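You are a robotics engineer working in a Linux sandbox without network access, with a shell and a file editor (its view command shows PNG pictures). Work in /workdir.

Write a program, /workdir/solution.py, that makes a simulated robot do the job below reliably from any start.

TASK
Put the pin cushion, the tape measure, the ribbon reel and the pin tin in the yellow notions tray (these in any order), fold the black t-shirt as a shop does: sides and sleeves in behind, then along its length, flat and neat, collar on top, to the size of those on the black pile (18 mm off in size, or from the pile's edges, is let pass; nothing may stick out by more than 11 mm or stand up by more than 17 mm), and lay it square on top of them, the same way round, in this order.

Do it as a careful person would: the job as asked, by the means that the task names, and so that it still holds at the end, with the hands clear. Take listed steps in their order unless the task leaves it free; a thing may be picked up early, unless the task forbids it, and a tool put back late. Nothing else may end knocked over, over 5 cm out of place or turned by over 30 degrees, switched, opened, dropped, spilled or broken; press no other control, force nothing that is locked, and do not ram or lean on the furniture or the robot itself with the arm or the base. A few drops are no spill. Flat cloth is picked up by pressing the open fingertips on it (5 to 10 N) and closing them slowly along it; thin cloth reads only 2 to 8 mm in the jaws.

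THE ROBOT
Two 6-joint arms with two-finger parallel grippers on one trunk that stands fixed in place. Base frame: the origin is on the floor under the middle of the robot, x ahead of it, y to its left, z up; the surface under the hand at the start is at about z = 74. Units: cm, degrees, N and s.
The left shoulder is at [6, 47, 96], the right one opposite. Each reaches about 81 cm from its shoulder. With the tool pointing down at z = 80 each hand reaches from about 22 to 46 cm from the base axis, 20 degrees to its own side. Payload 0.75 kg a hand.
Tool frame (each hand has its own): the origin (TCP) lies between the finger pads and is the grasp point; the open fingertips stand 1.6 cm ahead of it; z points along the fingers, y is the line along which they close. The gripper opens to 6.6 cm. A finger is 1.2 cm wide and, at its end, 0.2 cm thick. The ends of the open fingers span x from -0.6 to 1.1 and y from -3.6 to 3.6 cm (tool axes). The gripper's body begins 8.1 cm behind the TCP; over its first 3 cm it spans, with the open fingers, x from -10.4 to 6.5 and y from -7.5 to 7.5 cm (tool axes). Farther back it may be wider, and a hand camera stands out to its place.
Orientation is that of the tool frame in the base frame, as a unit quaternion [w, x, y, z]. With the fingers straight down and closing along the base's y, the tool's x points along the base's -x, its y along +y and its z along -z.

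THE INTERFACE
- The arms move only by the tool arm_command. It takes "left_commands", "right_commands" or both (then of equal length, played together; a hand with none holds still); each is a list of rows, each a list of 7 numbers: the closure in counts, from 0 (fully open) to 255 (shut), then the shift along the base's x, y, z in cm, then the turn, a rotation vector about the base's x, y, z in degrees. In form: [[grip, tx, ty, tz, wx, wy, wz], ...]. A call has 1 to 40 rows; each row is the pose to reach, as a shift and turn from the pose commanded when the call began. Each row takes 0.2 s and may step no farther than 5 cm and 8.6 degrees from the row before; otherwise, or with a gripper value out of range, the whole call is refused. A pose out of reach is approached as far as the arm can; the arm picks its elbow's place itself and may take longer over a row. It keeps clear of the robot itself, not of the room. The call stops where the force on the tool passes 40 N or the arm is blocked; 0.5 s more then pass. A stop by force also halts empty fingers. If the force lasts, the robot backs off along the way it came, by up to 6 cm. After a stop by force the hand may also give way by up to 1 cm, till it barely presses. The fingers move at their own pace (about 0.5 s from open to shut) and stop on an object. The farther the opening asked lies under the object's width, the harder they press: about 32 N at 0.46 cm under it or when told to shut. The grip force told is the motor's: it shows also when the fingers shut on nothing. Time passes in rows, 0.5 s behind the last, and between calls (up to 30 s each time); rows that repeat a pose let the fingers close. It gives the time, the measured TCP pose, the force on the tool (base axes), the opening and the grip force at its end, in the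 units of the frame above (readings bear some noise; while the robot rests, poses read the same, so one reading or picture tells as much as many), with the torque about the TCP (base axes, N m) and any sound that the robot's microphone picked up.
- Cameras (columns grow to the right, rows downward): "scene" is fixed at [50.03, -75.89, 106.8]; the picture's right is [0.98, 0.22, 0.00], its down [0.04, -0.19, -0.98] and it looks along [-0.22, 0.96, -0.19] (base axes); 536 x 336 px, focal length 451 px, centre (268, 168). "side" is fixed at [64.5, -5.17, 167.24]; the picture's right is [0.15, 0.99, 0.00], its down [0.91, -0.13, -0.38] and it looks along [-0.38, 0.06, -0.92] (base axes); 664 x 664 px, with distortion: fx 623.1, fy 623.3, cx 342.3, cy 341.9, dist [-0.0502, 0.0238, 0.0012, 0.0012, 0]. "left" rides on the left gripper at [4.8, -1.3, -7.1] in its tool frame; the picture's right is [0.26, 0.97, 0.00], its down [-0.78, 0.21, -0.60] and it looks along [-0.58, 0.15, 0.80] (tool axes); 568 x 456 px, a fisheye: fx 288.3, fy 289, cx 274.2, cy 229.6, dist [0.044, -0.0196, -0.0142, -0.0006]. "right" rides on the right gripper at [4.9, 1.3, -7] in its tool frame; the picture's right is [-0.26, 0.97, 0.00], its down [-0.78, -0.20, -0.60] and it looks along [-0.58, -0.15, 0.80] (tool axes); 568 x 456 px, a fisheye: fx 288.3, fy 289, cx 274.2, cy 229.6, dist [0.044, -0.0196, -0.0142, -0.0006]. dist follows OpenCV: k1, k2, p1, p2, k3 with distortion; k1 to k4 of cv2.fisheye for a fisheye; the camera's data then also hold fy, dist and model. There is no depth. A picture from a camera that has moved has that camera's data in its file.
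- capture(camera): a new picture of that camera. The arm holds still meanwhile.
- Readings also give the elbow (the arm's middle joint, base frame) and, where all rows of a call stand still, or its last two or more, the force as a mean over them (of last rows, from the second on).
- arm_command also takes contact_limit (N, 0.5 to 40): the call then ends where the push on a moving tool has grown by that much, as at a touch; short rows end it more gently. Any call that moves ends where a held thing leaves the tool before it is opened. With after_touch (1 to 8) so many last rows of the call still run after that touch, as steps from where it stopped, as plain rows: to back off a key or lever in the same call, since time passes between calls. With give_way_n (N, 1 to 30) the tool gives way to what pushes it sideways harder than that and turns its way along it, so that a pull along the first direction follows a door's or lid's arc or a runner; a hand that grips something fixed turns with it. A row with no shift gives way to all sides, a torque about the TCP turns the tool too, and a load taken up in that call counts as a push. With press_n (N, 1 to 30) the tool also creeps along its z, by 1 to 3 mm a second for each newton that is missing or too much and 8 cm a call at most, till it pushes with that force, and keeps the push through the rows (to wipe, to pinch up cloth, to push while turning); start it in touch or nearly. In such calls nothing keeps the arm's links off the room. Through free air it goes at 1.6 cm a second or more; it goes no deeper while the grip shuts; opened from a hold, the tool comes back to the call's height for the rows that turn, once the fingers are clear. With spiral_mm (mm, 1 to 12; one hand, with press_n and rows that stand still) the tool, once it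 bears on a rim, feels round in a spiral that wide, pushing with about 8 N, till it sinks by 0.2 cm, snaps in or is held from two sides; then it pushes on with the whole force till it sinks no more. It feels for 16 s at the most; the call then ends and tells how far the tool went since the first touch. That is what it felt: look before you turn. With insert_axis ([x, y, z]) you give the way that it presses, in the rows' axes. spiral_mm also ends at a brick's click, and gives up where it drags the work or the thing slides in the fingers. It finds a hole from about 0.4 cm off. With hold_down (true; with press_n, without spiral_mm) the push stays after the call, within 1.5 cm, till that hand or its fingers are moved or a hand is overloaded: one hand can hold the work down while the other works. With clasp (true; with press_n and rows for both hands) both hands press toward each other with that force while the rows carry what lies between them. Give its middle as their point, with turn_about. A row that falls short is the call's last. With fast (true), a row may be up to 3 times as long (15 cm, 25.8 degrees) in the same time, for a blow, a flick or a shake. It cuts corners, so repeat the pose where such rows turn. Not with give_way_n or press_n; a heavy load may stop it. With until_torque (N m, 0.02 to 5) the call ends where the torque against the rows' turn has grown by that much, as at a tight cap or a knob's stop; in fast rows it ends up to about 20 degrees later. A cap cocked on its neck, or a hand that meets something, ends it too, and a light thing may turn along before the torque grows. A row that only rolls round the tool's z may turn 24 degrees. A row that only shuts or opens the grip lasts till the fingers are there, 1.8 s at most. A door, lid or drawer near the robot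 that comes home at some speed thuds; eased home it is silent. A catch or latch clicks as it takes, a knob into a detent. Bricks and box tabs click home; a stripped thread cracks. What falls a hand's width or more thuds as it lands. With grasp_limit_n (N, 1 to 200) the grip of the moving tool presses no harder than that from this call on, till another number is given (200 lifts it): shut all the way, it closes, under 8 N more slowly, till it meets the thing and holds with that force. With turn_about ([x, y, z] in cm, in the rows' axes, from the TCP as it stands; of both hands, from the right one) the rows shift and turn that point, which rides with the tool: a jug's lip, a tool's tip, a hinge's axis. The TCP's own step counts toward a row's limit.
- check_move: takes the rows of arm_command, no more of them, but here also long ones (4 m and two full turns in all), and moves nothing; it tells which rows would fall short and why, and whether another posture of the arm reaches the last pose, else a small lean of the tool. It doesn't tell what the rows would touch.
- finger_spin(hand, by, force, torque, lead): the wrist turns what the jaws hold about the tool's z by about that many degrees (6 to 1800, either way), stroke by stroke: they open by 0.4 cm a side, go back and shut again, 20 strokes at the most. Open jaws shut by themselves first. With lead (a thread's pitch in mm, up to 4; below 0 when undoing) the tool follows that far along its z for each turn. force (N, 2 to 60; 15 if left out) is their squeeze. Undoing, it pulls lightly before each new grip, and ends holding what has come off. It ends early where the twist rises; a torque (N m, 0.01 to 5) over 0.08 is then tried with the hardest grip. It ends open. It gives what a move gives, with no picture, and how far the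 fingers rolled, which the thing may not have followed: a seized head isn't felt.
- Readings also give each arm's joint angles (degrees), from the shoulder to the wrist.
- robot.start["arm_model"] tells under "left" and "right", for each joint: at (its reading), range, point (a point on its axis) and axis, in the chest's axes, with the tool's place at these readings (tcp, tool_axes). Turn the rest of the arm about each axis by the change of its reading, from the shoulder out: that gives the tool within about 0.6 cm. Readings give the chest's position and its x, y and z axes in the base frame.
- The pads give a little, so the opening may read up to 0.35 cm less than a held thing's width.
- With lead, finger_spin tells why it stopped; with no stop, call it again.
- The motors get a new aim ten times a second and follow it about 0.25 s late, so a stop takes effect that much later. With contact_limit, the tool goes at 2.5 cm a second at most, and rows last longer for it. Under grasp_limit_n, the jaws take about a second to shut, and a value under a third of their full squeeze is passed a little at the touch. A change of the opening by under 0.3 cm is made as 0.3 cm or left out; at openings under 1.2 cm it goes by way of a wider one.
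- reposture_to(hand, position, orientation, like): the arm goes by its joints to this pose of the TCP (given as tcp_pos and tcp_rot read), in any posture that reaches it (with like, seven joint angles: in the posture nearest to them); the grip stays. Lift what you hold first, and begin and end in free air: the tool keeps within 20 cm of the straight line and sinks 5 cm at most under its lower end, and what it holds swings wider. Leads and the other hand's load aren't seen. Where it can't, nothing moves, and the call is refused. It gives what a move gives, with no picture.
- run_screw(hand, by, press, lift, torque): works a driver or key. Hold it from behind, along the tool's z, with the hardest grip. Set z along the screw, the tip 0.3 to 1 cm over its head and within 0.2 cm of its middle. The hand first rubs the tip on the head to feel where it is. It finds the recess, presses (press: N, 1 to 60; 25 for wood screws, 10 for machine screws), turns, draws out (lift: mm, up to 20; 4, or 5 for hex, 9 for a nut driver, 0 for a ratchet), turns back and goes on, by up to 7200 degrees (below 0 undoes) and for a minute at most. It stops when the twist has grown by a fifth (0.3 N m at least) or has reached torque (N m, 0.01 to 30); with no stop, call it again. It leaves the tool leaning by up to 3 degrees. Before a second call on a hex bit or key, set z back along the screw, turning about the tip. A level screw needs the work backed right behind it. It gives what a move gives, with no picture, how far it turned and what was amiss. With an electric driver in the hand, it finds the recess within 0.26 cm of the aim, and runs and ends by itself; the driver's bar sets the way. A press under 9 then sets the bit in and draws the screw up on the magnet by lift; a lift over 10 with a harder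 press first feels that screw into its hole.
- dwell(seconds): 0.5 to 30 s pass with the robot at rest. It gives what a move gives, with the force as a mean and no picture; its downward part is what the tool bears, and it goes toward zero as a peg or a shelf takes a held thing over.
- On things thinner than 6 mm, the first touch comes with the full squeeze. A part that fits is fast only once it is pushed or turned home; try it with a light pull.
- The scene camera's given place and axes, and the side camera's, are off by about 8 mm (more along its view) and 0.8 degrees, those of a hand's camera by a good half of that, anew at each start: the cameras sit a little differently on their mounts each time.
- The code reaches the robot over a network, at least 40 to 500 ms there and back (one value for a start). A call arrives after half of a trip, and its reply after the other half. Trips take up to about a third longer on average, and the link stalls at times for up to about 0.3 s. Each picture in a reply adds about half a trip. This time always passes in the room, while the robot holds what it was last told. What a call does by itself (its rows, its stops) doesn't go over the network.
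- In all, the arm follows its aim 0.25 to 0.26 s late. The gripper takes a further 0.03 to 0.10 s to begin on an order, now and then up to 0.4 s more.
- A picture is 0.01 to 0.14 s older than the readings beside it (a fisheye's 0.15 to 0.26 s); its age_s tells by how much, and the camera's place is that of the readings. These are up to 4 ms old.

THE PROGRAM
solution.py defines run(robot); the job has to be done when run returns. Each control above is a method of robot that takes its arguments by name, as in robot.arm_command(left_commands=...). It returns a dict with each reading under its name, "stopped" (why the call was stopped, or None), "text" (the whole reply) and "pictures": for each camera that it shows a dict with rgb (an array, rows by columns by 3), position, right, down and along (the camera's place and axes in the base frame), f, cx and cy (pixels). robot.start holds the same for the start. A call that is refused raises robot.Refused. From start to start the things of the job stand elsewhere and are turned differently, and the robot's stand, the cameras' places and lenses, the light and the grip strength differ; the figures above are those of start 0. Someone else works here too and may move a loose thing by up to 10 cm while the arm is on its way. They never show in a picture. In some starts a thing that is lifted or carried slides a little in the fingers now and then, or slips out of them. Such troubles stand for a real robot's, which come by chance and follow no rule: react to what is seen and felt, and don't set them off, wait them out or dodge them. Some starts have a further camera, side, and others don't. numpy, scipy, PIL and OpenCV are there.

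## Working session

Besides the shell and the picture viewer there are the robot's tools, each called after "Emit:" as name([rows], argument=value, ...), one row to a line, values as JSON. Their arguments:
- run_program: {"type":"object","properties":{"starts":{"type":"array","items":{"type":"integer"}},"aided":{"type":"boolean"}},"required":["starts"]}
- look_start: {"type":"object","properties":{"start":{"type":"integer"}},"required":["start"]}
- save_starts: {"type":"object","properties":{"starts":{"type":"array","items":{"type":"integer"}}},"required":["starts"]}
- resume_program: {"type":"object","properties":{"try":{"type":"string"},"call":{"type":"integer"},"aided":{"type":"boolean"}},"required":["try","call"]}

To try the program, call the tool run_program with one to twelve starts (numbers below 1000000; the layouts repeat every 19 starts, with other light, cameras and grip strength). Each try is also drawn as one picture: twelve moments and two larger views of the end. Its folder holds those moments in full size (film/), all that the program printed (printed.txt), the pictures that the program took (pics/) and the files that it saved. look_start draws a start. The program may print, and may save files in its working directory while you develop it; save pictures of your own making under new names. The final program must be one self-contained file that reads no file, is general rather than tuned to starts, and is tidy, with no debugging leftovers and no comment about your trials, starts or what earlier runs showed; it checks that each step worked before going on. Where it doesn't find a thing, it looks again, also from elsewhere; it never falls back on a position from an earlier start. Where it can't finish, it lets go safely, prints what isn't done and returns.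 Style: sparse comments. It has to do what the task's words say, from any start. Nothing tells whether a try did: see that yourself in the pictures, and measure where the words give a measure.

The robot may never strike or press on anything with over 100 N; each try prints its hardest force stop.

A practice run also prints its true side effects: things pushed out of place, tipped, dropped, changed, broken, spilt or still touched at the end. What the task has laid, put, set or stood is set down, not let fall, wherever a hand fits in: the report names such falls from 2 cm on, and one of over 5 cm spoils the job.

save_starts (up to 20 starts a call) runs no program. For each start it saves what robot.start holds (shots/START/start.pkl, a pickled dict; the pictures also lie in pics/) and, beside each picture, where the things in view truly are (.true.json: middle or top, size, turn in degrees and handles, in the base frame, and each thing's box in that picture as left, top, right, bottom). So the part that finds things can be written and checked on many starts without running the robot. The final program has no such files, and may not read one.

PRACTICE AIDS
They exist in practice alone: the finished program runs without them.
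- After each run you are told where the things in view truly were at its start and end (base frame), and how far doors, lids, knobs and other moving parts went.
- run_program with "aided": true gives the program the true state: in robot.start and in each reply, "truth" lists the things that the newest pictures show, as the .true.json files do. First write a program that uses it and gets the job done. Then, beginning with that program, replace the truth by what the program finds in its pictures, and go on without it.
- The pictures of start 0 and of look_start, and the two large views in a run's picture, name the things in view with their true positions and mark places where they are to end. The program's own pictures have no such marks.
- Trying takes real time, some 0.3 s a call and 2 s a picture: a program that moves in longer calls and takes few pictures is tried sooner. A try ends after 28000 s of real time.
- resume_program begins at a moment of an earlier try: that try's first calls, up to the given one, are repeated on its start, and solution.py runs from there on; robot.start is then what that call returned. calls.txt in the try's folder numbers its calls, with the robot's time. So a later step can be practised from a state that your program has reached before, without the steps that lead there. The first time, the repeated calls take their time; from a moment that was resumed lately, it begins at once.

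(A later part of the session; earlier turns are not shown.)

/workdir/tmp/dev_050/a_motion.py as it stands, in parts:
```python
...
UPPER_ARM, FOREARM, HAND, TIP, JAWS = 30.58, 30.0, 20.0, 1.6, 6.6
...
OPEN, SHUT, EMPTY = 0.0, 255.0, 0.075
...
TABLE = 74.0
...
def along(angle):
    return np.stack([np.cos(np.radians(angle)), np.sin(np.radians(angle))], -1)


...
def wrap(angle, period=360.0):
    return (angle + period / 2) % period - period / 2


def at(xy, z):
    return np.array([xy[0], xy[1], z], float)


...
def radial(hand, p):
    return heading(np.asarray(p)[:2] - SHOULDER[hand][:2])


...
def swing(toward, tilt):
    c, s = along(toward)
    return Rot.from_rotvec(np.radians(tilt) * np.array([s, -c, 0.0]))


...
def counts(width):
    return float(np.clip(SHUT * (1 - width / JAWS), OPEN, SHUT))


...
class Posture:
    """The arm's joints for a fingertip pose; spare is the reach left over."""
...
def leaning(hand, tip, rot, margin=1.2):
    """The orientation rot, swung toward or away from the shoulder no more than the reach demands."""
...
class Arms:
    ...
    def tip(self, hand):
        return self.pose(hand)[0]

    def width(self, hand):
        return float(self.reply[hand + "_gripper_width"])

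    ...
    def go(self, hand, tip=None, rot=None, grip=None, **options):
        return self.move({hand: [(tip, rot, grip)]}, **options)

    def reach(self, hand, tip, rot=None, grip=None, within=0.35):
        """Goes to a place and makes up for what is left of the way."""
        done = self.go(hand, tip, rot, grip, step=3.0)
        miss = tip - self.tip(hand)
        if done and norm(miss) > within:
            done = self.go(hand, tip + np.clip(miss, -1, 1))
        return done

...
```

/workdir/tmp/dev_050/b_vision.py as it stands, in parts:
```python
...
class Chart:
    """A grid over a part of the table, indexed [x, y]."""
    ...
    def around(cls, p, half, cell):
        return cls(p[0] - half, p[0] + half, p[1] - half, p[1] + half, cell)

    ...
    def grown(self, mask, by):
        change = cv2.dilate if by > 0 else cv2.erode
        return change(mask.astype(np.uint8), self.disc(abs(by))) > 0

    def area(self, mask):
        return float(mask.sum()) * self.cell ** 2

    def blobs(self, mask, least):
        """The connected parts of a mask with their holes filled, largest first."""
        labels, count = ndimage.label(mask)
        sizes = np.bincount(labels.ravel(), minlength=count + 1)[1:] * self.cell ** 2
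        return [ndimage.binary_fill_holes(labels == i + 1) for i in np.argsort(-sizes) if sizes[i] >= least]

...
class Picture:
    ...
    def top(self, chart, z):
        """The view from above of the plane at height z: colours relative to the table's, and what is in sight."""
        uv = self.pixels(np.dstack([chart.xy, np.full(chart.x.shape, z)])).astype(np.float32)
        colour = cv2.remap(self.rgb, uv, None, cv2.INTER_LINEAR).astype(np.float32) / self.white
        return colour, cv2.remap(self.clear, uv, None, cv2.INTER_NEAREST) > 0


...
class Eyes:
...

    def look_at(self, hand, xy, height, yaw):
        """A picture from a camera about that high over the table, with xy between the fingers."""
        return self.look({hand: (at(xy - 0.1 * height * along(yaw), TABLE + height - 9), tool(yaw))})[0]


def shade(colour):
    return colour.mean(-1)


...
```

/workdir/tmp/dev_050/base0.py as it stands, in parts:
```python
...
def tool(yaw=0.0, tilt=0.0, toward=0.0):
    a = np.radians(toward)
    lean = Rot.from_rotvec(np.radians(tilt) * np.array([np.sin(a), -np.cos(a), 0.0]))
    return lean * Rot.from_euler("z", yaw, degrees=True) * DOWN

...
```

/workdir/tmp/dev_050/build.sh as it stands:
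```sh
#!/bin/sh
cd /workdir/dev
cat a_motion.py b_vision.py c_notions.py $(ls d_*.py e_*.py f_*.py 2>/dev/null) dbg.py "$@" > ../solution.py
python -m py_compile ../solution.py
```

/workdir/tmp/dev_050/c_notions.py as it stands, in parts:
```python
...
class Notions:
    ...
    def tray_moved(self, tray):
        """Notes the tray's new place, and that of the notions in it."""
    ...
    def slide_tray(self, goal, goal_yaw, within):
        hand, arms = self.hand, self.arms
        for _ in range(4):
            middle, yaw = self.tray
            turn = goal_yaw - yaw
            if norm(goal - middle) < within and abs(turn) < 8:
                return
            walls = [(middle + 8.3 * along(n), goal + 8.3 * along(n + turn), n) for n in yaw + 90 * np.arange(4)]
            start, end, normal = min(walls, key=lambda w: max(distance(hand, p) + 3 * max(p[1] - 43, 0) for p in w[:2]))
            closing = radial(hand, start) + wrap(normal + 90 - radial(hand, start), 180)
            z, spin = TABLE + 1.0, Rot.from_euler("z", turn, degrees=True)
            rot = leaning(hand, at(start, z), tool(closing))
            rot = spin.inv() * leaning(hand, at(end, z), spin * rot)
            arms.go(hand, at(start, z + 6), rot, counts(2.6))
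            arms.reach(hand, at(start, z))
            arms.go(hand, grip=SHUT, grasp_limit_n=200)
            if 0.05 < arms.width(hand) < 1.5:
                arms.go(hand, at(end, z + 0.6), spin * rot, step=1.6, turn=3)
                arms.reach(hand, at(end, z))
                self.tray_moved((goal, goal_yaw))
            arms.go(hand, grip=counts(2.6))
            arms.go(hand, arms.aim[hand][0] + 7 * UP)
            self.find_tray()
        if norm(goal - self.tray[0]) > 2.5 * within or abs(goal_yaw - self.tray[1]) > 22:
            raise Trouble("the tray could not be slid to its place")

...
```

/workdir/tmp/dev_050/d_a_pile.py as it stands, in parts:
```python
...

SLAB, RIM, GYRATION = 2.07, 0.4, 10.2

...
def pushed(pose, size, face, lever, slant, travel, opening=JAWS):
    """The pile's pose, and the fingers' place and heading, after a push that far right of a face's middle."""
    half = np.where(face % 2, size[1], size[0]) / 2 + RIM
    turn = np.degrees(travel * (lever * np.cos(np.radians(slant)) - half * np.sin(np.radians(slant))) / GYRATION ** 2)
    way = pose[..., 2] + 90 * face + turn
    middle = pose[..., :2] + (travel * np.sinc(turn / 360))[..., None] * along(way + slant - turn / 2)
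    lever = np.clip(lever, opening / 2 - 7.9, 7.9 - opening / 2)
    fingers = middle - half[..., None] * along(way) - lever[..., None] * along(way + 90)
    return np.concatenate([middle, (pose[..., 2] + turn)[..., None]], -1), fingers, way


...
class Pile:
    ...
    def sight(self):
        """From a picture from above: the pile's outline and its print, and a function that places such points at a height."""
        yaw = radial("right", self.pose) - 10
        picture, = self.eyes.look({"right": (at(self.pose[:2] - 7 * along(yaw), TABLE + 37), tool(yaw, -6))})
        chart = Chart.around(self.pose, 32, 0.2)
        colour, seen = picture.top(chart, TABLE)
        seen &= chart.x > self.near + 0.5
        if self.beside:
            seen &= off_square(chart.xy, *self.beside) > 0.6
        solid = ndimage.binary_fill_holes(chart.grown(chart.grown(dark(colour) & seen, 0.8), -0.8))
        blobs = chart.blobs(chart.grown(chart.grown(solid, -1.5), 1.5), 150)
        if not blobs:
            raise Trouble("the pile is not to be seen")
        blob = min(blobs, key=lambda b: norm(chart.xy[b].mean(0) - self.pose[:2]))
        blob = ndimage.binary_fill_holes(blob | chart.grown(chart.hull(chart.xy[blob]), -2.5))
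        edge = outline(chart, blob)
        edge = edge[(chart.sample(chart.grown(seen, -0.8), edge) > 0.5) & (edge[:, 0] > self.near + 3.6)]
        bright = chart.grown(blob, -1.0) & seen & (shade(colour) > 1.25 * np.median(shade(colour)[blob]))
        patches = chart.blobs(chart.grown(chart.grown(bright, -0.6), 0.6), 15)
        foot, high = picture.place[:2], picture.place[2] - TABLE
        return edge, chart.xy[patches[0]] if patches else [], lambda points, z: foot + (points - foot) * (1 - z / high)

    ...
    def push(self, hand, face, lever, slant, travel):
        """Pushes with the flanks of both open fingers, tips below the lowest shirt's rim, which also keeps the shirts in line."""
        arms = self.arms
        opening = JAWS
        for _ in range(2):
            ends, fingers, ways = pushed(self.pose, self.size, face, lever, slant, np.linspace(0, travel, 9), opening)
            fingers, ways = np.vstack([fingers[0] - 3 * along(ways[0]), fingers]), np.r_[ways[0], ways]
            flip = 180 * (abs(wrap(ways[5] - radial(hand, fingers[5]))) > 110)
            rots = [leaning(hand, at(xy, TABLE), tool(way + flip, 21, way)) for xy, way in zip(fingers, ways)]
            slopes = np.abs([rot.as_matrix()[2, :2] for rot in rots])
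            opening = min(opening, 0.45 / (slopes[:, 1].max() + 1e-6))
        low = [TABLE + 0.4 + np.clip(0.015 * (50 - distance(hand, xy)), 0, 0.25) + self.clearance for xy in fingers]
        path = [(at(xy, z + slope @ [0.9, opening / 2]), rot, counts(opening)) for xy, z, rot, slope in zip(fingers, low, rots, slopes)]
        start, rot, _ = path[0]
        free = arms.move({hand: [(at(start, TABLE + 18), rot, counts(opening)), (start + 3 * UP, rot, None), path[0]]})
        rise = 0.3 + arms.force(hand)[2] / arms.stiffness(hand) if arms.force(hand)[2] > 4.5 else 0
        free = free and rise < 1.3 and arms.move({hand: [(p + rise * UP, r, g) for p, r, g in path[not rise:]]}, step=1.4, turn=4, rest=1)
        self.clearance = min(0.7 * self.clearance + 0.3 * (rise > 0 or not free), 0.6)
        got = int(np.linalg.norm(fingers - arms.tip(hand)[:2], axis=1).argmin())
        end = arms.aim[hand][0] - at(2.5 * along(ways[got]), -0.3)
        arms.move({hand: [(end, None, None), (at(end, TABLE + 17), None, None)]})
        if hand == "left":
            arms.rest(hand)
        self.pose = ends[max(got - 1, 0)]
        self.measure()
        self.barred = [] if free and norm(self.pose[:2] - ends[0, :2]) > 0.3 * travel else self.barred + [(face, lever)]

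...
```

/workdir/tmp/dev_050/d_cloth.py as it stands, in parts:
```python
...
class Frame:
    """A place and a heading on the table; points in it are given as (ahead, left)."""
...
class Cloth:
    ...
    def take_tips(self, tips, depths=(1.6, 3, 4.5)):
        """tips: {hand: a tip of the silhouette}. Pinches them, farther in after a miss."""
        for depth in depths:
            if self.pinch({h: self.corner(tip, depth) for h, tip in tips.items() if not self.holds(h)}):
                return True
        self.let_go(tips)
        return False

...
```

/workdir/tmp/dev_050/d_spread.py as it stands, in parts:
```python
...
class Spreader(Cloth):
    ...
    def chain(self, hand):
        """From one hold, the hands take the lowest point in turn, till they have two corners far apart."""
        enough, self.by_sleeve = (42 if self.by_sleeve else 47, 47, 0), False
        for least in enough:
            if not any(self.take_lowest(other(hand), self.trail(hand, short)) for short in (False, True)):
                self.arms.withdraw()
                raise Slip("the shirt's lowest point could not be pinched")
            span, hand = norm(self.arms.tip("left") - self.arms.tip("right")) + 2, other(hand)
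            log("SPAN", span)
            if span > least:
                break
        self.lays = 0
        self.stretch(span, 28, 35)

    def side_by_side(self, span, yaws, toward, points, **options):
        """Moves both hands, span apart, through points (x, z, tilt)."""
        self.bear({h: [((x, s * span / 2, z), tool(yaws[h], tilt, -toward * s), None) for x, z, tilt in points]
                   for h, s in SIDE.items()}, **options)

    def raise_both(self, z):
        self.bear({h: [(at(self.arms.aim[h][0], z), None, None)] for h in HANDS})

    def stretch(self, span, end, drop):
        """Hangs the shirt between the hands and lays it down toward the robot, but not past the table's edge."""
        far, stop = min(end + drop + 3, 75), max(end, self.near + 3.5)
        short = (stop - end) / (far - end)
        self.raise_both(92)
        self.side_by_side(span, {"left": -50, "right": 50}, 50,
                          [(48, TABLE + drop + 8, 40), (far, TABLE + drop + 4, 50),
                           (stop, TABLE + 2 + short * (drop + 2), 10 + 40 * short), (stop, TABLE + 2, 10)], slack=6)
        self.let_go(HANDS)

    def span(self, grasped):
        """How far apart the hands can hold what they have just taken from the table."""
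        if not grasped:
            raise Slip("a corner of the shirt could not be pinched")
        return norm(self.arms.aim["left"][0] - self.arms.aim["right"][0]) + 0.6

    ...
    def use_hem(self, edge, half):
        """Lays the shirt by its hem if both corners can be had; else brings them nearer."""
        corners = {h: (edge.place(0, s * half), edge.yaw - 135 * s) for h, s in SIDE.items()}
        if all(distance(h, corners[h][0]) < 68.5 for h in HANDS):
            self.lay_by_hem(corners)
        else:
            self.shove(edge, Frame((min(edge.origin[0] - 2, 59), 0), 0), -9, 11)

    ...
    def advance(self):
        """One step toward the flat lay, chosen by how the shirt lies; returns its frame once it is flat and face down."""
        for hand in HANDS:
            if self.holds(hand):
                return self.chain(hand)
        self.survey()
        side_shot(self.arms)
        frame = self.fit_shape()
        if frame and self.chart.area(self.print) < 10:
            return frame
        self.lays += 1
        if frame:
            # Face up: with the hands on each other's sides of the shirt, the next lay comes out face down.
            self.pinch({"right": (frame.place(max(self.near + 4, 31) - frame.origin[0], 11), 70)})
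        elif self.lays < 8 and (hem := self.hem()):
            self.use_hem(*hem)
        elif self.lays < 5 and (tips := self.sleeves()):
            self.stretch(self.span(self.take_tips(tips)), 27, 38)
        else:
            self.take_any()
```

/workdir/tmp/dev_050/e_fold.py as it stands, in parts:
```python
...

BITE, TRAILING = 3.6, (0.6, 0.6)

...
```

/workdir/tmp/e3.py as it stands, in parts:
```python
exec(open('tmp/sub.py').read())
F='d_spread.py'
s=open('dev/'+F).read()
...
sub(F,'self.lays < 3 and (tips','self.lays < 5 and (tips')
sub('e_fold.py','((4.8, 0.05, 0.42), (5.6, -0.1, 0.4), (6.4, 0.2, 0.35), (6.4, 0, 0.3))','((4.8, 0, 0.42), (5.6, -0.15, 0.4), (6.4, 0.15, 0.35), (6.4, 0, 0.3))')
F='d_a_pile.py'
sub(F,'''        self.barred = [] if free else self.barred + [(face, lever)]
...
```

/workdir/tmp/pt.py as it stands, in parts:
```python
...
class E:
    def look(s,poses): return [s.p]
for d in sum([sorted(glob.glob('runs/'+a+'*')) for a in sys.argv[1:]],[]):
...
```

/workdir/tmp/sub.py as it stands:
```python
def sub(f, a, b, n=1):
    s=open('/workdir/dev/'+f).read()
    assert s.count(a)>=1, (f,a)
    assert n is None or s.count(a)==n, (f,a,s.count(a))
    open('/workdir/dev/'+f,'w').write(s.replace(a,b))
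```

```bash
cd /workdir; python tmp/pw.py; grep -H -B2 -A2 "TEXT" runs/050_start30{07,09,16,15,17}/log.txt | cut -c10-260
```

```text
3015 r T f0  4.6   0  4.5 d  0.9 -0.1  -2 | r 25 t11 w4 z 1.2 e -0.1 F  1 | r 33 z 1.2 e -0.2 F  2 
3007 r T f0 -6.9   0  6.0 d  0.8  1.3   8 | r 36 t12 w6 z 1.0 e  0.4 F  1 | r 46 z 0.8 e  0.3 F  5 
3011 r   f0  4.6   0 16.0 d  0.8 -0.9  -4 | r 38 t21 w7 z 1.3 e -0.0 F  0 | r 39 z 1.3 e -0.3 F  2 
3009 r T f0  6.9   0  1.5 d  1.3  0.0  -3 | r 44 t21 w7 z 0.8 e -0.0 F  1 | r 49 z 0.7 e  0.0 F  0 
3016 r T f0  6.9   0  6.0 d  0.6 -0.1  -9 | r 46 t20 w7 z 0.8 e -0.1 F  4 | r 57 z 0.7 e -0.1 F  2 
3011 r   f2  4.6 -14 11.6 d -11.1 -1.9 -46 | r 46 t20 w7 z 1.2 e  1.2 F  4 | ABORT STOP
3011 r   f2  0.0 -14 15.4 d -15.7  0.4 -23 | r 46 t21 w7 z 1.4 e  1.0 F 20 | ABORT 
3011 r   f2 -4.6   0  3.3 d  1.2 -0.0  -2 | r 47 t20 w7 z 1.4 e  0.8 F 12 | r 42 z 2.6 e  0.0 F -2 
3011 r   f2  2.3 -14 15.4 d -15.3 -2.1 -41 | r 50 t21 w7 z 1.1 e  1.2 F 22 | ABORT 
3011 r   f2  0.0 -14 15.4 d -15.4  0.4 -24 | r 51 t20 w7 z 1.2 e  1.0 F 15 | ABORT 
3011 r   f2  6.9   0  8.8 d -8.8 -2.6 -32 | r 51 t20 w7 z 1.3 e  1.0 F 15 | ABORT 
3011 r   f2  6.9   0 11.6 d -11.0 -4.4 -43 | r 53 t20 w7 z 1.3 e  1.0 F 17 | ABORT 
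3011 r   f2  4.6 -14 11.6 d -11.5 -2.0 -45 | r 53 t20 w4 z 1.1 e  1.2 F 15 | ABORT 
3011 r   f2  4.6 -14 11.6 d -11.0 -1.8 -47 | r 54 t19 w7 z 1.1 e  1.0 F 13 | ABORT 
3005 r T f2 -6.9   0  1.5 d  2.1 -0.1   1 | r 55 t12 w5 z 0.8 e  0.2 F  1 | r 51 z 0.7 e  0.2 F -2 
3015 r   f2  0.0   0  2.2 d  1.4  0.1  -3 | r 56 t11 w4 z 0.8 e  0.5 F  1 | r 52 z 0.7 e  0.7 F  4 
3015 r T f2  6.9   0  2.2 d -2.7 -0.2 -11 | r 57 t 3 w7 z 0.5 e  1.7 F -2 | ABORT STOP
3015 r T f2  2.3   0  4.5 d  2.5 -0.3  -5 | r 58 t 1 w7 z 0.8 e  0.3 F  4 | r 50 z 1.0 e -0.2 F -2 
3005 r   f2  4.6   0  2.2 d  1.5  0.3   1 | r 58 t13 w2 z 0.8 e  0.3 F  0 | r 55 z 0.7 e  0.5 F -2 
3005 r T f2 -4.6  14  9.0 d  1.8 -1.4   5 | r 60 t 7 w4 z 0.7 e  0.5 F  0 | r 47 z 0.8 e  0.2 F -2 
3003 r   f2 -4.6   0  2.2 d  1.8 -0.4  -6 | r 61 t15 w2 z 0.7 e  0.2 F  1 | r 56 z 0.7 e -0.2 F -2 
3011 r   f2 -4.6 -14 15.4 d -0.4  0.8  -8 | r 63 t14 w2 z 0.8 e  0.7 F  5 | r 47 z 1.5 e  0.9 F  5 
3011 r   f1  6.9   0  3.3 d  0.8 -0.4  -4 | r 27 t 3 w7 z 1.3 e -0.2 F  1 | r 34 z 1.6 e -0.3 F  2 
3011 r   f1 -6.9   0  2.2 d  0.8  0.0   2 | r 29 t 4 w7 z 1.4 e  0.0 F  1 | r 34 z 1.5 e -0.1 F  2 
3005 r   f1 -4.6   0  5.0 d  0.0 -0.9   1 | r 30 t20 w7 z 1.0 e  0.4 F  1 | r 35 z 1.0 e  0.5 F 10 
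3015 r   f1  0.0   0 15.4 d -0.1 -1.2   0 | r 34 t20 w7 z 1.0 e  0.0 F  1 | r 46 z 0.8 e  0.7 F 10 
3005 r   f1  0.0   0 15.4 d -0.3 -1.1  -1 | r 35 t21 w7 z 1.0 e  0.4 F  1 | r 33 z 1.0 e  1.2 F  5 
3002 r   f1 -4.6 -14 11.6 d -0.0  0.7   3 | r 35 t21 w7 z 1.0 e  0.1 F  1 | r 44 z 0.8 e  0.3 F  6 
3003 r   f1 -4.6 -14  8.8 d -0.6  0.4   2 | r 35 t20 w7 z 0.9 e  0.0 F  1 | r 44 z 0.8 e  0.3 F  7 
3005 r   f1  2.3  14 15.4 d -0.7 -2.7  -2 | r 35 t20 w7 z 0.9 e  0.3 F  2 | r 38 z 0.9 e  1.2 F 15 
3015 r   f1 -2.3   0 11.6 d -0.4 -1.3  -1 | r 36 t20 w7 z 0.9 e  0.0 F  1 | r 36 z 0.9 e  0.9 F  5 
3005 r   f1 -4.6   0  5.0 d  0.3 -0.7  -2 | r 36 t20 w7 z 0.9 e  0.3 F  0 | r 29 z 1.0 e  0.8 F  3 
3017 r   f1 -4.6 -14  8.8 d  0.3  1.7   5 | r 37 t21 w7 z 0.9 e -0.3 F  1 | r 45 z 0.8 e -0.3 F  1 
3003 r   f1 -2.3   0 11.6 d -0.8 -0.8  -0 | r 37 t20 w7 z 0.9 e  0.2 F  0 | r 33 z 1.0 e  0.6 F  2 
3005 r   f1  2.3   0 11.6 d  0.5 -0.7  -2 | r 37 t20 w7 z 0.9 e  0.4 F  1 | r 50 z 0.7 e  0.2 F  2 
3003 r   f1  2.3  14 15.4 d -1.5 -3.0  -3 | r 37 t20 w7 z 0.9 e  0.2 F  1 | r 40 z 0.9 e  0.8 F 16 
3017 r   f1 -2.3   0  6.6 d -0.1 -0.7   1 | r 38 t20 w7 z 0.9 e -0.2 F  1 | r 40 z 0.9 e  0.2 F  1 
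3002 r   f1  0.0   0  3.3 d  0.0  0.1   0 | r 38 t21 w7 z 0.9 e  0.1 F  0 | r 40 z 0.9 e  0.0 F  1 
3015 r   f1 -4.6 -14 11.6 d -0.2 -0.1  -0 | r 38 t20 w7 z 0.9 e  0.1 F  1 | r 33 z 1.0 e  0.7 F  6 
3007 r   f1  0.0   0 11.6 d -0.6 -0.9  -1 | r 38 t21 w7 z 0.9 e  0.5 F  1 | r 42 z 0.8 e  0.9 F 10 
3016 r   f1 -2.3   0 15.4 d -0.7 -1.0   1 | r 38 t20 w7 z 0.9 e  0.2 F  1 | r 46 z 0.8 e  0.6 F  9 
3009 r   f1 -2.3   0 11.6 d -0.7 -0.1   3 | r 39 t20 w7 z 0.9 e -0.1 F  1 | r 45 z 0.8 e  0.5 F  8 
3010 r   f1 -4.6   0  5.0 d  0.5 -0.2   4 | r 39 t20 w7 z 0.9 e  0.2 F  2 | r 43 z 0.8 e  0.2 F  2 
3010 r   f1  0.0   0 11.6 d  0.5  0.3   1 | r 40 t20 w7 z 0.9 e  0.1 F  2 | r 45 z 0.8 e  0.0 F  0 
3007 r   f1 -2.3   0  8.8 d -0.5 -0.2   3 | r 40 t20 w7 z 0.9 e  0.3 F  1 | r 46 z 0.8 e  0.7 F 10 
3009 r   f1  0.0   0  5.0 d  0.4  0.1   1 | r 41 t20 w7 z 0.9 e -0.0 F  1 | r 42 z 0.8 e  0.1 F  1 
3007 r   f1  0.0   0  3.3 d  0.4  0.1   1 | r 41 t20 w7 z 0.9 e  0.5 F  2 | r 43 z 0.8 e  0.4 F  1 
3003 r   f1  4.6  14 11.6 d -0.6 -1.9  -3 | r 42 t20 w7 z 0.8 e  0.1 F  1 | r 50 z 0.7 e  0.6 F  7 
3002 r   f1  2.3  14 15.4 d  0.0 -2.9  -1 | r 42 t20 w7 z 0.8 e  0.1 F  1 | r 38 z 0.9 e  0.5 F -2 
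3003 r   f1  2.3   0 15.4 d  0.2 -0.2  -1 | r 44 t21 w7 z 0.8 e  0.3 F  1 | r 40 z 0.9 e  0.3 F  1 
3009 r   f1 -2.3   0 15.4 d -1.4 -1.0  -2 | r 45 t20 w7 z 0.8 e  0.3 F  1 | r 38 z 0.9 e  1.0 F  7 
3002 r   f1  2.3   0 15.4 d  0.3 -0.2  -1 | r 45 t20 w7 z 0.8 e  0.2 F  2 | r 43 z 0.8 e  0.2 F -2 
3017 r   f1 -2.3   0 15.4 d -1.0 -0.9  -3 | r 45 t21 w7 z 0.8 e -0.2 F  1 | r 38 z 0.9 e  0.6 F  5 
3002 r   f1  4.6  14 15.4 d  0.5 -1.8  -2 | r 46 t20 w7 z 0.8 e  0.3 F  1 | r 42 z 0.8 e  0.4 F  0 
3016 r   f1  2.3  14 15.4 d -0.1 -1.3  -2 | r 47 t20 w7 z 0.8 e  0.3 F  1 | r 43 z 0.8 e  0.6 F  2 
3007 r   f1 -2.3  14 11.6 d -0.7 -1.3  -1 | r 48 t21 w7 z 0.8 e  0.6 F  2 | r 35 z 0.9 e  1.0 F  3 
3010 r   f1  0.0  14 15.4 d -1.3 -2.3  -0 | r 49 t21 w7 z 0.7 e  0.2 F  0 | r 38 z 0.9 e  0.9 F  5 
3005 r   f1  2.3   0 15.4 d  0.7  0.4   0 | r 49 t21 w7 z 0.7 e  0.2 F  1 | r 40 z 0.9 e  0.8 F  1 
3015 r   f1  2.3   0 15.4 d  0.8  0.3  -0 | r 50 t20 w7 z 0.7 e  0.3 F  1 | r 43 z 0.8 e  0.6 F  1 
3009 r   f1  0.0   0 15.4 d -0.9 -0.1   0 | r 56 t16 w4 z 0.9 e  0.3 F  1 | r 45 z 0.8 e  1.0 F  6 
3016 r   f1  2.3  14 15.4 d  0.0 -2.1  -6 | r 57 t17 w3 z 0.9 e  0.2 F  1 | r 46 z 0.8 e  0.6 F  2 
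3017 r   f1  4.6  14 15.4 d  0.0 -1.0  -1 | r 59 t18 w2 z 0.8 e  0.2 F  0 | r 49 z 0.7 e  0.6 F  3 
3010 r   f1  4.6  14 15.4 d  0.2 -1.7  -2 | r 59 t18 w2 z 0.8 e -0.2 F  1 | r 50 z 0.7 e  1.0 F  4 
3017 r   f1  6.9  14 15.4 d  0.7 -2.3  -2 | r 61 t22 w2 z 0.9 e -0.0 F  0 | r 57 z 0.8 e  0.4 F  4 
3007 r   f1  4.6  14 15.4 d  1.3 -2.1   2 | r 61 t19 w2 z 0.8 e  0.7 F  1 | r 50 z 0.7 e  0.4 F -2 
3010 r   f1  6.9  14 15.4 d  1.1 -0.8   0 | r 61 t23 w2 z 0.9 e  0.7 F  1 | r 58 z 0.8 e  0.1 F  1 
3009 r   f1  4.6   0 15.4 d  0.4  0.7   0 | r 61 t22 w2 z 0.8 e  0.4 F  0 | r 58 z 0.7 e  0.2 F  0 
3009 r   f1  0.0   0 15.4 d -1.1 -1.1  -2 | r 64 t23 w1 z 0.7 e  0.5 F  1 | r 55 z 0.7 e  1.0 F  7 
3016 r   f1  6.9  14 15.4 d  0.7  0.2   1 | r 64 t28 w1 z 0.8 e -0.0 F  1 | r 59 z 0.7 e  0.3 F  0 
3007 r   f1  6.9  14 15.4 d  0.7 -0.7   3 | r 65 t29 w1 z 0.8 e  0.4 F  1 | r 60 z 0.7 e  0.7 F -2 
3016 r   f1 -4.6 -14 15.4 d -0.8 -0.6 -13 | r 67 t27 w1 z 0.9 e  0.2 F  2 | r 54 z 0.7 e  0.6 F  1 
3016 r T f3  2.3  14 28.0 d -0.9 -5.5 -11 | r 37 t20 w7 z 0.9 e -0.1 F  1 | r 52 z 0.7 e -0.0 F  4 
3005 r T f3  0.0   0 28.0 d -0.4  0.3  -2 | r 38 t20 w7 z 0.9 e  0.4 F  2 | r 35 z 0.9 e  0.6 F  1 
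3016 r T f3  4.6   0 12.0 d  1.0 -0.4 -11 | r 43 t21 w7 z 0.8 e -0.0 F  1 | r 33 z 1.0 e  0.1 F -2 
3002 r T f3 -2.3   0 21.0 d -0.4  0.3  -3 | r 43 t21 w7 z 0.8 e  0.2 F  1 | r 43 z 0.8 e  0.4 F  0 
3017 l T f3  4.6  14 12.0 d  0.1 -1.0  -0 | r 44 t20 w6 z 0.8 e  0.3 F  1 | r 59 z 0.7 e  0.3 F  1 
3002 l T f3  2.3   0 12.0 d -0.2 -0.7  -4 | r 44 t20 w7 z 0.8 e  0.1 F  1 | r 57 z 0.7 e  0.1 F  1 
3007 l T f3  4.6  14 16.0 d -0.8 -1.5  -3 | r 44 t20 w7 z 0.8 e -0.0 F  1 | r 63 z 0.7 e  0.1 F  1 
3003 l T f3  4.6  14 12.0 d -0.4 -1.0  -2 | r 45 t20 w7 z 0.8 e  0.0 F  1 | r 58 z 0.7 e -0.1 F  1 
3003 r T f3 -2.3 -14 16.0 d -0.3 -0.5  -4 | r 45 t21 w7 z 0.8 e  0.1 F  0 | r 38 z 0.9 e  0.2 F -3 
3009 l T f3  6.9  14 12.0 d -0.0 -1.6  -3 | r 46 t20 w6 z 0.8 e  0.1 F  1 | r 60 z 0.7 e  0.2 F  1 
3015 l T f3  4.6   0  6.0 d  0.2  0.2   2 | r 46 t20 w6 z 0.8 e -0.2 F  1 | r 53 z 0.7 e -0.3 F  1 
3016 l T f3  6.9  14 16.0 d  2.6 -2.5 -16 | r 46 t20 w7 z 0.8 e  0.2 F  1 | r 63 z 0.7 e  0.1 F  1 
3003 l   f3  6.9   0  5.0 d -0.1 -0.1  -6 | r 47 t21 w7 z 0.8 e  0.0 F  1 | r 53 z 0.7 e -0.0 F  1 
3015 r T f3 -4.6 -14 21.0 d  0.5  1.3  -2 | r 47 t20 w7 z 0.8 e  0.2 F  1 | r 45 z 0.8 e  0.3 F -2 
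3005 l T f3  0.0 -14 12.0 d -0.6  1.6  -2 | r 49 t21 w6 z 0.7 e -0.1 F  1 | r 58 z 0.7 e -0.2 F  1 
3007 r T f3  0.0   0 21.0 d -1.1  0.1  -3 | r 49 t20 w6 z 0.7 e  0.6 F  0 | r 48 z 0.8 e  0.6 F -1 
3009 r T f3  6.9   0  2.0 d -0.8 -0.2  -2 | r 49 t20 w7 z 0.7 e  0.4 F  2 | r 48 z 0.8 e  0.2 F -2 
3009 r T f3 -2.3  14  9.0 d -1.3 -1.1  -3 | r 51 t21 w7 z 0.7 e  0.4 F  1 | r 55 z 0.7 e  0.3 F  2 
3009 r T f3  2.3  14 28.0 d -1.4 -3.2  -4 | r 51 t20 w7 z 0.7 e  0.3 F  0 | r 54 z 0.7 e  0.3 F  1 
3016 r T f3  0.0   0 16.0 d  1.4  0.8 -12 | r 53 t19 w7 z 0.8 e -0.1 F  0 | r 43 z 0.8 e  0.1 F -1 
3010 r T f3 -6.9 -14 28.0 d  0.3  0.4  -7 | r 54 t21 w1 z 0.7 e  0.3 F  1 | r 62 z 0.9 e  0.2 F  1 
3002 r T f3  0.0   0 28.0 d -0.2  0.6  -3 | r 54 t17 w6 z 0.9 e -0.1 F  1 | r 39 z 0.9 e  0.2 F -2 
3007 r T f3  2.3  14 28.0 d -0.9 -3.8  -3 | r 55 t17 w6 z 0.9 e  0.5 F  1 | r 49 z 0.7 e  0.4 F -1 
3017 r T f3 -2.3   0 21.0 d -0.1 -0.0   0 | r 55 t20 w7 z 0.7 e -0.0 F  2 | r 56 z 0.7 e  0.0 F  1 
3017 r T f3  2.3  14 28.0 d -0.3 -2.6  -2 | r 55 t18 w5 z 0.9 e -0.1 F  1 | r 52 z 0.7 e -0.0 F -2 
3009 r T f3  0.0   0 28.0 d -0.8  0.4  -3 | r 56 t17 w4 z 0.9 e -0.0 F  0 | r 47 z 0.8 e  0.3 F -2 
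3003 r T f3  0.0   0 28.0 d  0.3  1.0  -5 | r 57 t14 w3 z 0.8 e -0.1 F  0 | r 40 z 0.9 e  0.1 F  0 
3011 r   f3  4.6   0  2.2 d  0.5  0.0  -4 | r 58 t 1 w7 z 1.1 e  0.1 F  1 | r 52 z 1.3 e -0.1 F  1 
3010 r T f3  0.0   0 12.0 d  0.0  0.3  -2 | r 58 t19 w3 z 0.9 e  0.4 F  0 | r 55 z 0.7 e -0.2 F -2 
3005 r T f3 -2.3 -14 28.0 d -1.1  7.4  11 | r 59 t16 w2 z 0.8 e  0.7 F  1 | r 39 z 0.9 e  0.4 F -2 
3007 r T f3  0.0   0  1.5 d -1.3  0.0  -1 | r 59 t20 w3 z 0.9 e  0.7 F  1 | r 58 z 0.8 e  0.5 F  1 
3011 r   f3  0.0   0  5.0 d  0.5 -0.1 -11 | r 59 t 1 w7 z 1.1 e -0.1 F  0 | r 51 z 1.3 e -0.0 F -3 
3015 r T f3  0.0   0 28.0 d  0.1  3.8  14 | r 60 t14 w2 z 0.7 e  0.2 F  1 | r 41 z 0.8 e  0.2 F -1 
3007 r T f3 -2.3   0  2.2 d -1.2  0.1  -1 | r 60 t22 w2 z 0.9 e  0.3 F  0 | r 60 z 0.9 e  0.5 F  1 
3010 r T f3  4.6  14 28.0 d -2.3  2.0  27 | r 64 t18 w2 z 0.8 e  0.3 F  3 | r 46 z 0.8 e  0.1 F -1 
start3007/log.txt-[ 483] #105 t=163.7 l 1 to [38.2, -10.6, 73.6] tilt 32 err [0.1, -0.3, 1.1] F [-3, 7, 7] w 5.64   
start3007/log.txt-[ 495] #106 t=164.6 l 6 to [38.2, -10.6, 73.9] tilt 32 err [-0.0, -0.3, 0.8] F [-1, 3, 2] w 4.8 {'grasp_limit_n': 200} stopped in row 2 (left hand): the force on the tool passed its limit at 40 N (the readings are from after the stop
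start3007/log.txt:[ 495] TEXT ['stops so far: 1, the hardest at 40 N', 'stopped in row 2 (left hand): the force on the tool passed its limit at 40 N (the readings are from after the stop); the commanded pose is now the measured one']
start3007/log.txt-[ 511] #107 t=165.9 l 3 to [38.2, -10.9, 81.7] tilt 33 err [0.0, 0.2, -0.6] F [-1, 0, -2] w 6.6   
start3007/log.txt-[ 531] #108 t=167.4 l 3 to [38.2, -10.9, 88.7] tilt 33 err [-0.0, 0.1, -0.6] F [0, -1, -2] w 4.0   

start3009/log.txt-[ 514] #101 t=170.6 l 1 to [37.4, -9.3, 73.6] tilt 29 err [0.4, -0.3, 0.9] F [-6, 9, 8] w 5.6   
start3009/log.txt-[ 543] #102 t=171.9 l 6 to [37.4, -9.3, 73.9] tilt 29 err [0.5, -0.3, 0.6] F [0, 0, 0] w 2.23 {'grasp_limit_n': 200} stopped in row 3 (left hand): the force on the tool passed its limit at 40 N (the readings are from after the stop);
start3009/log.txt:[ 543] TEXT ['stops so far: 1, the hardest at 40 N', 'stopped in row 3 (left hand): the force on the tool passed its limit at 40 N (the readings are from after the stop); the commanded pose is now the measured one']
start3009/log.txt-[ 570] #103 t=173.3 l 3 to [37.9, -9.7, 81.5] tilt 31 err [-0.1, 0.2, -0.5] F [1, -2, -2] w 6.58   
start3009/log.txt-[ 596] #104 t=174.8 l 3 to [37.9, -9.7, 88.5] tilt 31 err [-0.2, 0.2, -0.7] F [-1, 0, -1] w 3.98   

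start3016/log.txt-[2384] #241 t=522.9 l 7 to [59.4, 6.4, 73.9] tilt 36 err [-0.2, 1.3, 2.2] F [-1, 0, 3] w 5.33 {'grasp_limit_n': 200} stopped in row 2 (left hand): the force on the tool passed its limit at 40 N (the readings are from after the stop);
start3016/log.txt-[2384] #241 t=522.9 r 7 to [59.4, -5.4, 74.3] tilt 36 err [-0.1, -1.9, 1.6] F [5, 2, -2] w 4.26 {'grasp_limit_n': 200} stopped in row 2 (left hand): the force on the tool passed its limit at 40 N (the readings are from after the stop
start3016/log.txt:[2384] TEXT ['stops so far: 1, the hardest at 40 N', 'stopped in row 2 (left hand): the force on the tool passed its limit at 40 N (the readings are from after the stop); the commanded pose is now the measured one']
start3016/log.txt-[2395] #242 t=524.5 l 3 to [59.2, 7.7, 83.2] tilt 37 err [-0.1, 0.2, -0.6] F [1, -1, 0] w 6.57   
start3016/log.txt-[2395] #242 t=524.5 r 3 to [59.2, -7.3, 82.9] tilt 37 err [-0.2, -0.0, -0.1] F [0, 0, -2] w 6.57   

start3016/log.txt-[2993] #280 t=627.5 l 20 to [35.7, -8.8, 74.7] tilt 21 err [0.1, 0.3, 0.1] F [-2, 3, 1] w 6.6   
start3016/log.txt-[3003] #281 t=629.4 l 5 to [34.6, -6.5, 91.0] tilt 21 err [0.0, 0.1, -1.0] F [0, 0, -2] w 6.6   NOTOK
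start3016/log.txt:[3003] TEXT ['left hand out of reach, approached as far as the arm can: row 5 (row 5: the arm would meet the other arm; short by 0.9 cm and 0.0 degrees)', 'stops so far: 1, the hardest at 40 N']
start3016/log.txt-[3006] #282 t=632.6 l 12 to [34.0, 32.0, 104.0] tilt 0 err [-0.0, -0.1, 1.2] F [2, 0, 0] w 6.6   
start3016/log.txt-[3008] #283 t=634.7 r 6 to [38.1, -19.7, 111.0] tilt 5 err [-0.2, -0.2, 0.2] F [4, 2, 0] w 6.6   

start3015/log.txt-[2985] PUSH [2.0, 6.9, 0.0, 2.25] expect [46.27, -56.27, 8.3]
start3015/log.txt-[2999] #283 t=602.0 r 13 to [62.9, -51.6, 74.5] tilt 3 err [0.5, 0.2, 1.7] F [0, 0, -2] w 6.6  stopped in row 13 (right hand): the force on the tool passed its limit at 40 N (the readings are from after the stop); the commanded pose 
start3015/log.txt:[2999] TEXT ['stops so far: 1, the hardest at 40 N', 'stopped in row 13 (right hand): the force on the tool passed its limit at 40 N (the readings are from after the stop); the commanded pose is now the measured one']
start3015/log.txt-[3006] #284 t=603.9 r 6 to [66.0, -51.4, 91.0] tilt 8 err [0.3, -0.2, 1.3] F [0, 1, -1] w 6.6   
start3015/log.txt-[3008] #285 t=606.7 r 10 to [42.0, -53.5, 111.0] tilt 5 err [0.0, 0.1, 0.1] F [2, 0, 2] w 6.6   

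start3017/log.txt-[ 630] #101 t=172.6 l 38 to [36.5, 45.5, 91.0] tilt 14 err [-0.2, -0.2, 0.2] F [0, 0, 0] w 0.0  stopped in row 37 (left hand): the held thing left the tool; the commanded pose is now the measured one NOTOK
start3017/log.txt-[ 630] #101 t=172.6 r 38 to [39.5, -5.0, 104.0] tilt 5 err [0.4, -0.3, 0.1] F [2, 2, 1] w 6.6  stopped in row 37 (left hand): the held thing left the tool; the commanded pose is now the measured one NOTOK
start3017/log.txt:[ 630] TEXT ['stopped in row 37 (left hand): the held thing left the tool; the commanded pose is now the measured one']
start3017/log.txt-[ 630] SLIP the shirt slipped from the fingers
start3017/log.txt-[ 631] #102 t=173.5 l 1 to [36.3, 45.4, 91.2] tilt 15 err [0.0, 0.1, -0.0] F [0, -1, -1] w 6.58   
```

```bash
cd /workdir; cat > tmp/e1.py <<'E'
exec(open('tmp/sub.py').read())
# 1 stretch
sub('d_spread.py','''    def stretch(self, span, end, drop):
        """Hangs the shirt between the hands and lays it down toward the robot, but not past the table's edge."""
        far, stop = min(end + drop + 3, 75), max(end, self.near + 3.5)
        short = (stop - end) / (far - end)
        self.raise_both(92)
        self.side_by_side(span, {"left": -50, "right": 50}, 50,
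                          [(48, TABLE + drop + 8, 40), (far, TABLE + drop + 4, 50),
                           (stop, TABLE + 2 + short * (drop + 2), 10 + 40 * short), (stop, TABLE + 2, 10)], slack=6)
''','''    def stretch(self, span, far, drop):
        """Hangs the shirt between the hands and lays it down toward the robot; what would pass the table's edge is laid back."""
        end = far - drop - 3
        stop = max(end, self.near + 3.5)
        short = (stop - end) / (far - end)
        surplus = short * (drop + 2)
        self.raise_both(92)
        self.side_by_side(span, {"left": -50, "right": 50}, 50,
                          [(48, TABLE + drop + 8, 40), (far, TABLE + drop + 4, 50),
                           (stop, TABLE + 2 + surplus, 10 + 40 * short), (stop + 0.75 * surplus, TABLE + 2, 10)], slack=6)
''')
sub('d_spread.py','self.stretch(span, 28, 35)','self.stretch(span, np.clip(self.near + 38.5, 66, 72), 35)')
sub('d_spread.py','self.stretch(self.span(self.take_tips(tips)), 27, 38)','self.stretch(self.span(self.take_tips(tips)), np.clip(self.near + 36, 68, 70), 38)')
sub('d_spread.py','Frame((min(edge.origin[0] - 2, 59), 0), 0), -9, 11)','Frame((min(edge.origin[0] - 2, max(59, self.near + 31)), 0), 0), -9, 11)')
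# 2 look_at
sub('b_vision.py','''    def look_at(self, hand, xy, height, yaw):
        """A picture from a camera about that high over the table, with xy between the fingers."""
        return self.look({hand: (at(xy - 0.1 * height * along(yaw), TABLE + height - 9), tool(yaw))})[0]
''','''    def look_at(self, hand, xy, height, yaw, back=3.3, tilt=0):
        """A picture from about that high over the table, with xy between the fingers; from farther back if the reach is short."""
        for lean in range(0, 46, 2):
            turn = swing(radial(hand, xy), lean)
            pose = at(xy, TABLE) + turn.apply(at(-back * along(yaw), height - 9)), turn * tool(yaw, tilt)
            if Posture(hand, *pose).spare > 1.2:
                break
        return self.look({hand: pose})[0]
''')
# 3 tray
sub('c_notions.py','''        hand, arms = self.hand, self.arms
        for _ in range(4):
            middle, yaw = self.tray
''','''        """Grips the wall that is easiest to reach and draws the tray by it; after a miss, it grips nearer or farther off."""
        hand, arms, misses = self.hand, self.arms, 0
        for _ in range(5):
            middle, yaw = self.tray
''')
sub('c_notions.py','''            z, spin = TABLE + 1.0, Rot.from_euler("z", turn, degrees=True)
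            rot = leaning(hand, at(start, z), tool(closing))
            rot = spin.inv() * leaning(hand, at(end, z), spin * rot)
            arms.go(hand, at(start, z + 6), rot, counts(2.6))
            arms.reach(hand, at(start, z))
            arms.go(hand, grip=SHUT, grasp_limit_n=200)
            if 0.05 < arms.width(hand) < 1.5:
                arms.go(hand, at(end, z + 0.6), spin * rot, step=1.6, turn=3)
                arms.reach(hand, at(end, z))
                self.tray_moved((goal, goal_yaw))
            arms.go(hand, grip=counts(2.6))
''','''            outward = radial(hand, start) + wrap(normal - radial(hand, start), 180)
            start = start + (0, -1.8, 1.8, -3.6, 0)[misses] * along(outward)
            spin = Rot.from_euler("z", turn, degrees=True)
            rot = leaning(hand, at(start, TABLE + 1), tool(closing))
            rot = spin.inv() * leaning(hand, at(end, TABLE + 1), spin * rot)
            z = TABLE + max(1.0, 0.45 + 2 * abs(rot.apply([0, 1.0, 0])[2]))
            arms.go(hand, at(start, z + 6), rot, counts(4))
            arms.go(hand, at(start, z), step=3)
            if arms.tip(hand)[2] < z + 1.3:
                arms.go(hand, grip=SHUT, grasp_limit_n=200)
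            if 0.05 < arms.width(hand) < 1.5:
                arms.go(hand, at(end, z + 0.5), spin * rot, step=1.6, turn=3)
                arms.reach(hand, at(end, z))
                self.tray_moved((goal, goal_yaw))
            else:
                misses += 1
            arms.go(hand, grip=counts(2.6))
''')
# 4 pile
sub('d_a_pile.py','SLAB, RIM, GYRATION = 2.07, 0.4, 10.2','SLAB, GYRATION = 2.07, 10.2\nRIMS = np.array([1.2, 0.4, 2.1, 0.4])  # how far off the fold, a side, the collar and a side the fingers meet the pile')
sub('d_a_pile.py','size[0]) / 2 + RIM','size[0]) / 2 + RIMS[np.asarray(face, int)]')
sub('d_a_pile.py','''        opening = JAWS
        for _ in range(2):''','''        opening, gap = JAWS, 3.3 + 1.5 * len(self.barred)
        for _ in range(2):''')
sub('d_a_pile.py','fingers[0] - 3 * along(ways[0])','fingers[0] - gap * along(ways[0])')
sub('d_a_pile.py','rise < 1.3 and','rise < 1.1 and')
sub('d_a_pile.py','''        yaw = radial("right", self.pose) - 10
        picture, = self.eyes.look({"right": (at(self.pose[:2] - 7 * along(yaw), TABLE + 37), tool(yaw, -6))})
        chart = Chart.around(self.pose, 32, 0.2)
        colour, seen = picture.top(chart, TABLE)
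        seen &= chart.x > self.near + 0.5
''','''        picture = self.eyes.look_at("right", self.pose[:2], 46, radial("right", self.pose) - 10, 7, -5)
        chart = Chart.around(self.pose, 32, 0.2)
        colour, clear = picture.top(chart, TABLE)
        seen = clear & (chart.x > self.near + 0.5)
''')
sub('d_a_pile.py','''        bright = chart.grown(blob, -1.0) & seen & (shade(colour) > 1.25 * np.median(shade(colour)[blob]))
        patches = chart.blobs(chart.grown(chart.grown(bright, -0.6), 0.6), 15)
''','''        bright = clear & (shade(colour) > 1.25 * np.median(shade(colour)[blob]))
        patches = [p for p in chart.blobs(chart.grown(chart.grown(bright, -0.8), 0.8), 15) if blob[p].mean() > 0.7 and chart.area(p) < 120]
''')
sub('e_fold.py','TRAILING = 3.6, (0.6, 0.6)','TRAILING = 3.6, (0.6, 0.4)')
E
python tmp/e1.py && dev/build.sh && sed -i 's/    def look(s,poses): return \[s.p\]/    def look(s,poses): return [s.p]\n    def look_at(s,*a): return s.p/' tmp/pt.py && python tmp/pt.py 050 049 | cut -c1-170
```

```text
050_start3002 219 [ 43.96 -60.47 -16.22] print [-2.13  0.59] -2.9 area 50.4 ext [-7.7 -2.6] [3.2 3.9] cam [ 36. -56. 120.]
050_start3002 244 [36.58 -1.8   3.96] print [-2.06  0.37] -2.4 area 50.3 ext [-7.8 -2.8] [3.3 3.6] cam [ 28. -10. 119.]
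050_start3003 203 [ 42.57 -55.82  -4.46] print [-2.04  0.67] -3.3 area 51.2 ext [-7.7 -2.6] [3.4 4. ] cam [ 34. -51. 119.]
050_start3003 239 [37.74 -2.2  -3.05] print [-2.02  0.31] -2.3 area 49.6 ext [-7.6 -2.8] [3.3 3.5] cam [ 28. -10. 119.]
050_start3005 211 [ 38.9  -68.93  -7.44] print [-2.2  0.7] -4.0 area 50.5 ext [-7.8 -2.6] [3.1 4. ] cam [ 33. -62. 120.]
050_start3005 246 [39.35 -1.25  0.79] print [-1.87  0.52] -3.9 area 49.2 ext [-7.5 -2.6] [3.4 3.7] cam [ 29. -10. 119.]
050_start3007 242 [ 60.25 -61.51 -14.15] print [-2.29  0.47] -2.6 area 51.9 ext [-8.1 -2.8] [3.1 3.8] cam [ 51. -57. 118.]
050_start3007 272 [38.34 -1.92  2.52] print [-1.48  0.61] -4.8 area 50.4 ext [-7.1 -2.5] [3.9 3.8] cam [ 29. -10. 119.]
050_start3009 216 [ 56.04 -73.65  -3.13] print [-2.13  0.42] -2.4 area 51.8 ext [-7.8 -2.8] [3.1 3.7] cam [ 48. -66. 118.]
050_start3009 246 [38.24 -2.95  2.51] print [-1.37  0.73] -4.9 area 50.0 ext [-7.  -2.3] [3.9 3.8] cam [ 29. -11. 120.]
050_start3010 204 [ 58.28 -60.36 -17.33] print [-2.12  0.57] -3.5 area 51.6 ext [-8.  -2.7] [3.2 3.8] cam [ 49. -55. 119.]
050_start3010 229 [38.03 -2.68  3.91] print [-1.91  0.53] -3.8 area 51.1 ext [-7.6 -2.6] [3.5 3.7] cam [ 29. -11. 119.]
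050_start3015 206 [ 46.68 -55.39   8.78] print [-2.05  0.68] -2.7 area 50.5 ext [-7.8 -2.5] [3.2 4. ] cam [ 38. -50. 119.]
050_start3015 231 [38.42 -2.41 -3.34] print [-2.03  0.6 ] -3.5 area 49.7 ext [-7.7 -2.6] [3.2 3.8] cam [ 28. -10. 119.]
050_start3016 202 [ 59.58 -71.47  22.  ] print [-2.07  0.68] -1.2 area 51.0 ext [-7.9 -2.6] [3.3 3.9] cam [ 51. -65. 118.]
050_start3016 227 [38.12 -1.31 -2.01] print [-1.29  0.74] -5.8 area 51.2 ext [-7.  -2.4] [4.1 3.9] cam [ 28.  -9. 119.]
050_start3017 327 [ 58.15 -55.28  -8.78] print [-2.07  0.64] -3.1 area 51.0 ext [-7.6 -2.6] [3.3 3.9] cam [ 50. -52. 119.]
050_start3017 352 [37.08 -1.75  4.88] print [-2.09  0.41] -2.4 area 51.1 ext [-7.8 -2.8] [3.3 3.6] cam [ 29. -10. 119.]
049_start2016 267 [ 41.21 -55.55   8.04] print [-2.03  0.7 ] -3.1 area 50.2 ext [-7.7 -2.5] [3.3 3.9] cam [ 33. -51. 119.]
049_start2016 292 [39.48 -6.9   3.42] print [-1.86  0.54] -3.0 area 50.1 ext [-7.4 -2.7] [3.6 3.8] cam [ 30. -13. 119.]
049_start2018 263 [ 55.16 -57.92 -12.93] print [-2.16  0.63] -2.5 area 50.7 ext [-7.9 -2.6] [3.3 3.9] cam [ 47. -53. 120.]
049_start2018 298 [38.09 -5.43 -0.36] print [-1.37  0.69] -5.4 area 50.0 ext [-6.9 -2.4] [4.  3.8] cam [ 29. -12. 119.]
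049_start2020 203 [ 39.46 -46.01   3.  ] print [-1.95  0.62] -2.6 area 52.2 ext [-7.7 -2.6] [3.6 3.9] cam [ 29. -44. 120.]
049_start2020 223 [40.75 -5.89 -2.14] print [-2.    0.67] -3.7 area 49.6 ext [-7.6 -2.4] [3.3 3.8] cam [ 30. -13. 119.]
049_start2024 230 [ 56.32 -60.88  15.62] print [-2.11  0.67] -2.4 area 48.8 ext [-7.7 -2.5] [3.  3.9] cam [ 47. -56. 120.]
049_start2024 255 [39.59 -7.79 -0.6 ] print [-1.64  0.61] -4.8 area 48.7 ext [-7.1 -2.4] [3.6 3.7] cam [ 29. -14. 120.]
049_start2025 243 [ 49.91 -65.02  -5.42] print [-2.03  0.64] -3.9 area 49.8 ext [-7.7 -2.6] [3.3 3.9] cam [ 43. -60. 120.]
049_start2025 268 [39.13 -7.53 -1.42] print [-1.67  0.63] -5.0 area 48.4 ext [-7.2 -2.4] [3.6 3.7] cam [ 28. -13. 120.]
049_start2026 380 [ 46.89 -63.79  31.12] print [-2.09  0.72] -2.7 area 52.3 ext [-8.  -2.5] [3.5 4. ] cam [ 40. -60. 120.]
049_start2026 415 [39.8  -7.01  0.92] print [-2.09  0.56] -3.0 area 50.1 ext [-7.6 -2.6] [3.1 3.7] cam [ 30. -13. 120.]
049_start2029 233 [ 58.1  -55.42  -8.51] print [-2.13  0.69] -3.8 area 51.7 ext [-7.9 -2.6] [3.3 4. ] cam [ 49. -52. 119.]
049_start2029 263 [36.99 -5.42 -0.05] print [-2.09  0.7 ] -3.7 area 52.5 ext [-7.8 -2.5] [3.4 3.9] cam [ 29. -12. 120.]
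049_start2030 300 [ 60.84 -54.42 -29.32] print [-1.97  0.63] -3.7 area 51.7 ext [-7.9 -2.6] [3.6 3.9] cam [ 51. -51. 118.]
049_start2030 330 [44.46 -7.91  2.35] print [-1.52  0.72] -4.7 area 50.2 ext [-7.1 -2.4] [3.9 3.9] cam [ 34. -14. 119.]
049_start2031 388 [ 60.49 -59.7    1.95] print [-2.23  0.34] -1.7 area 51.1 ext [-8.  -2.9] [3.  3.6] cam [ 51. -56. 118.]
049_start2031 418 [40.1  -6.41  2.32] print [-1.49  0.62] -4.8 area 49.0 ext [-7.  -2.4] [3.7 3.8] cam [ 31. -13. 119.]
```

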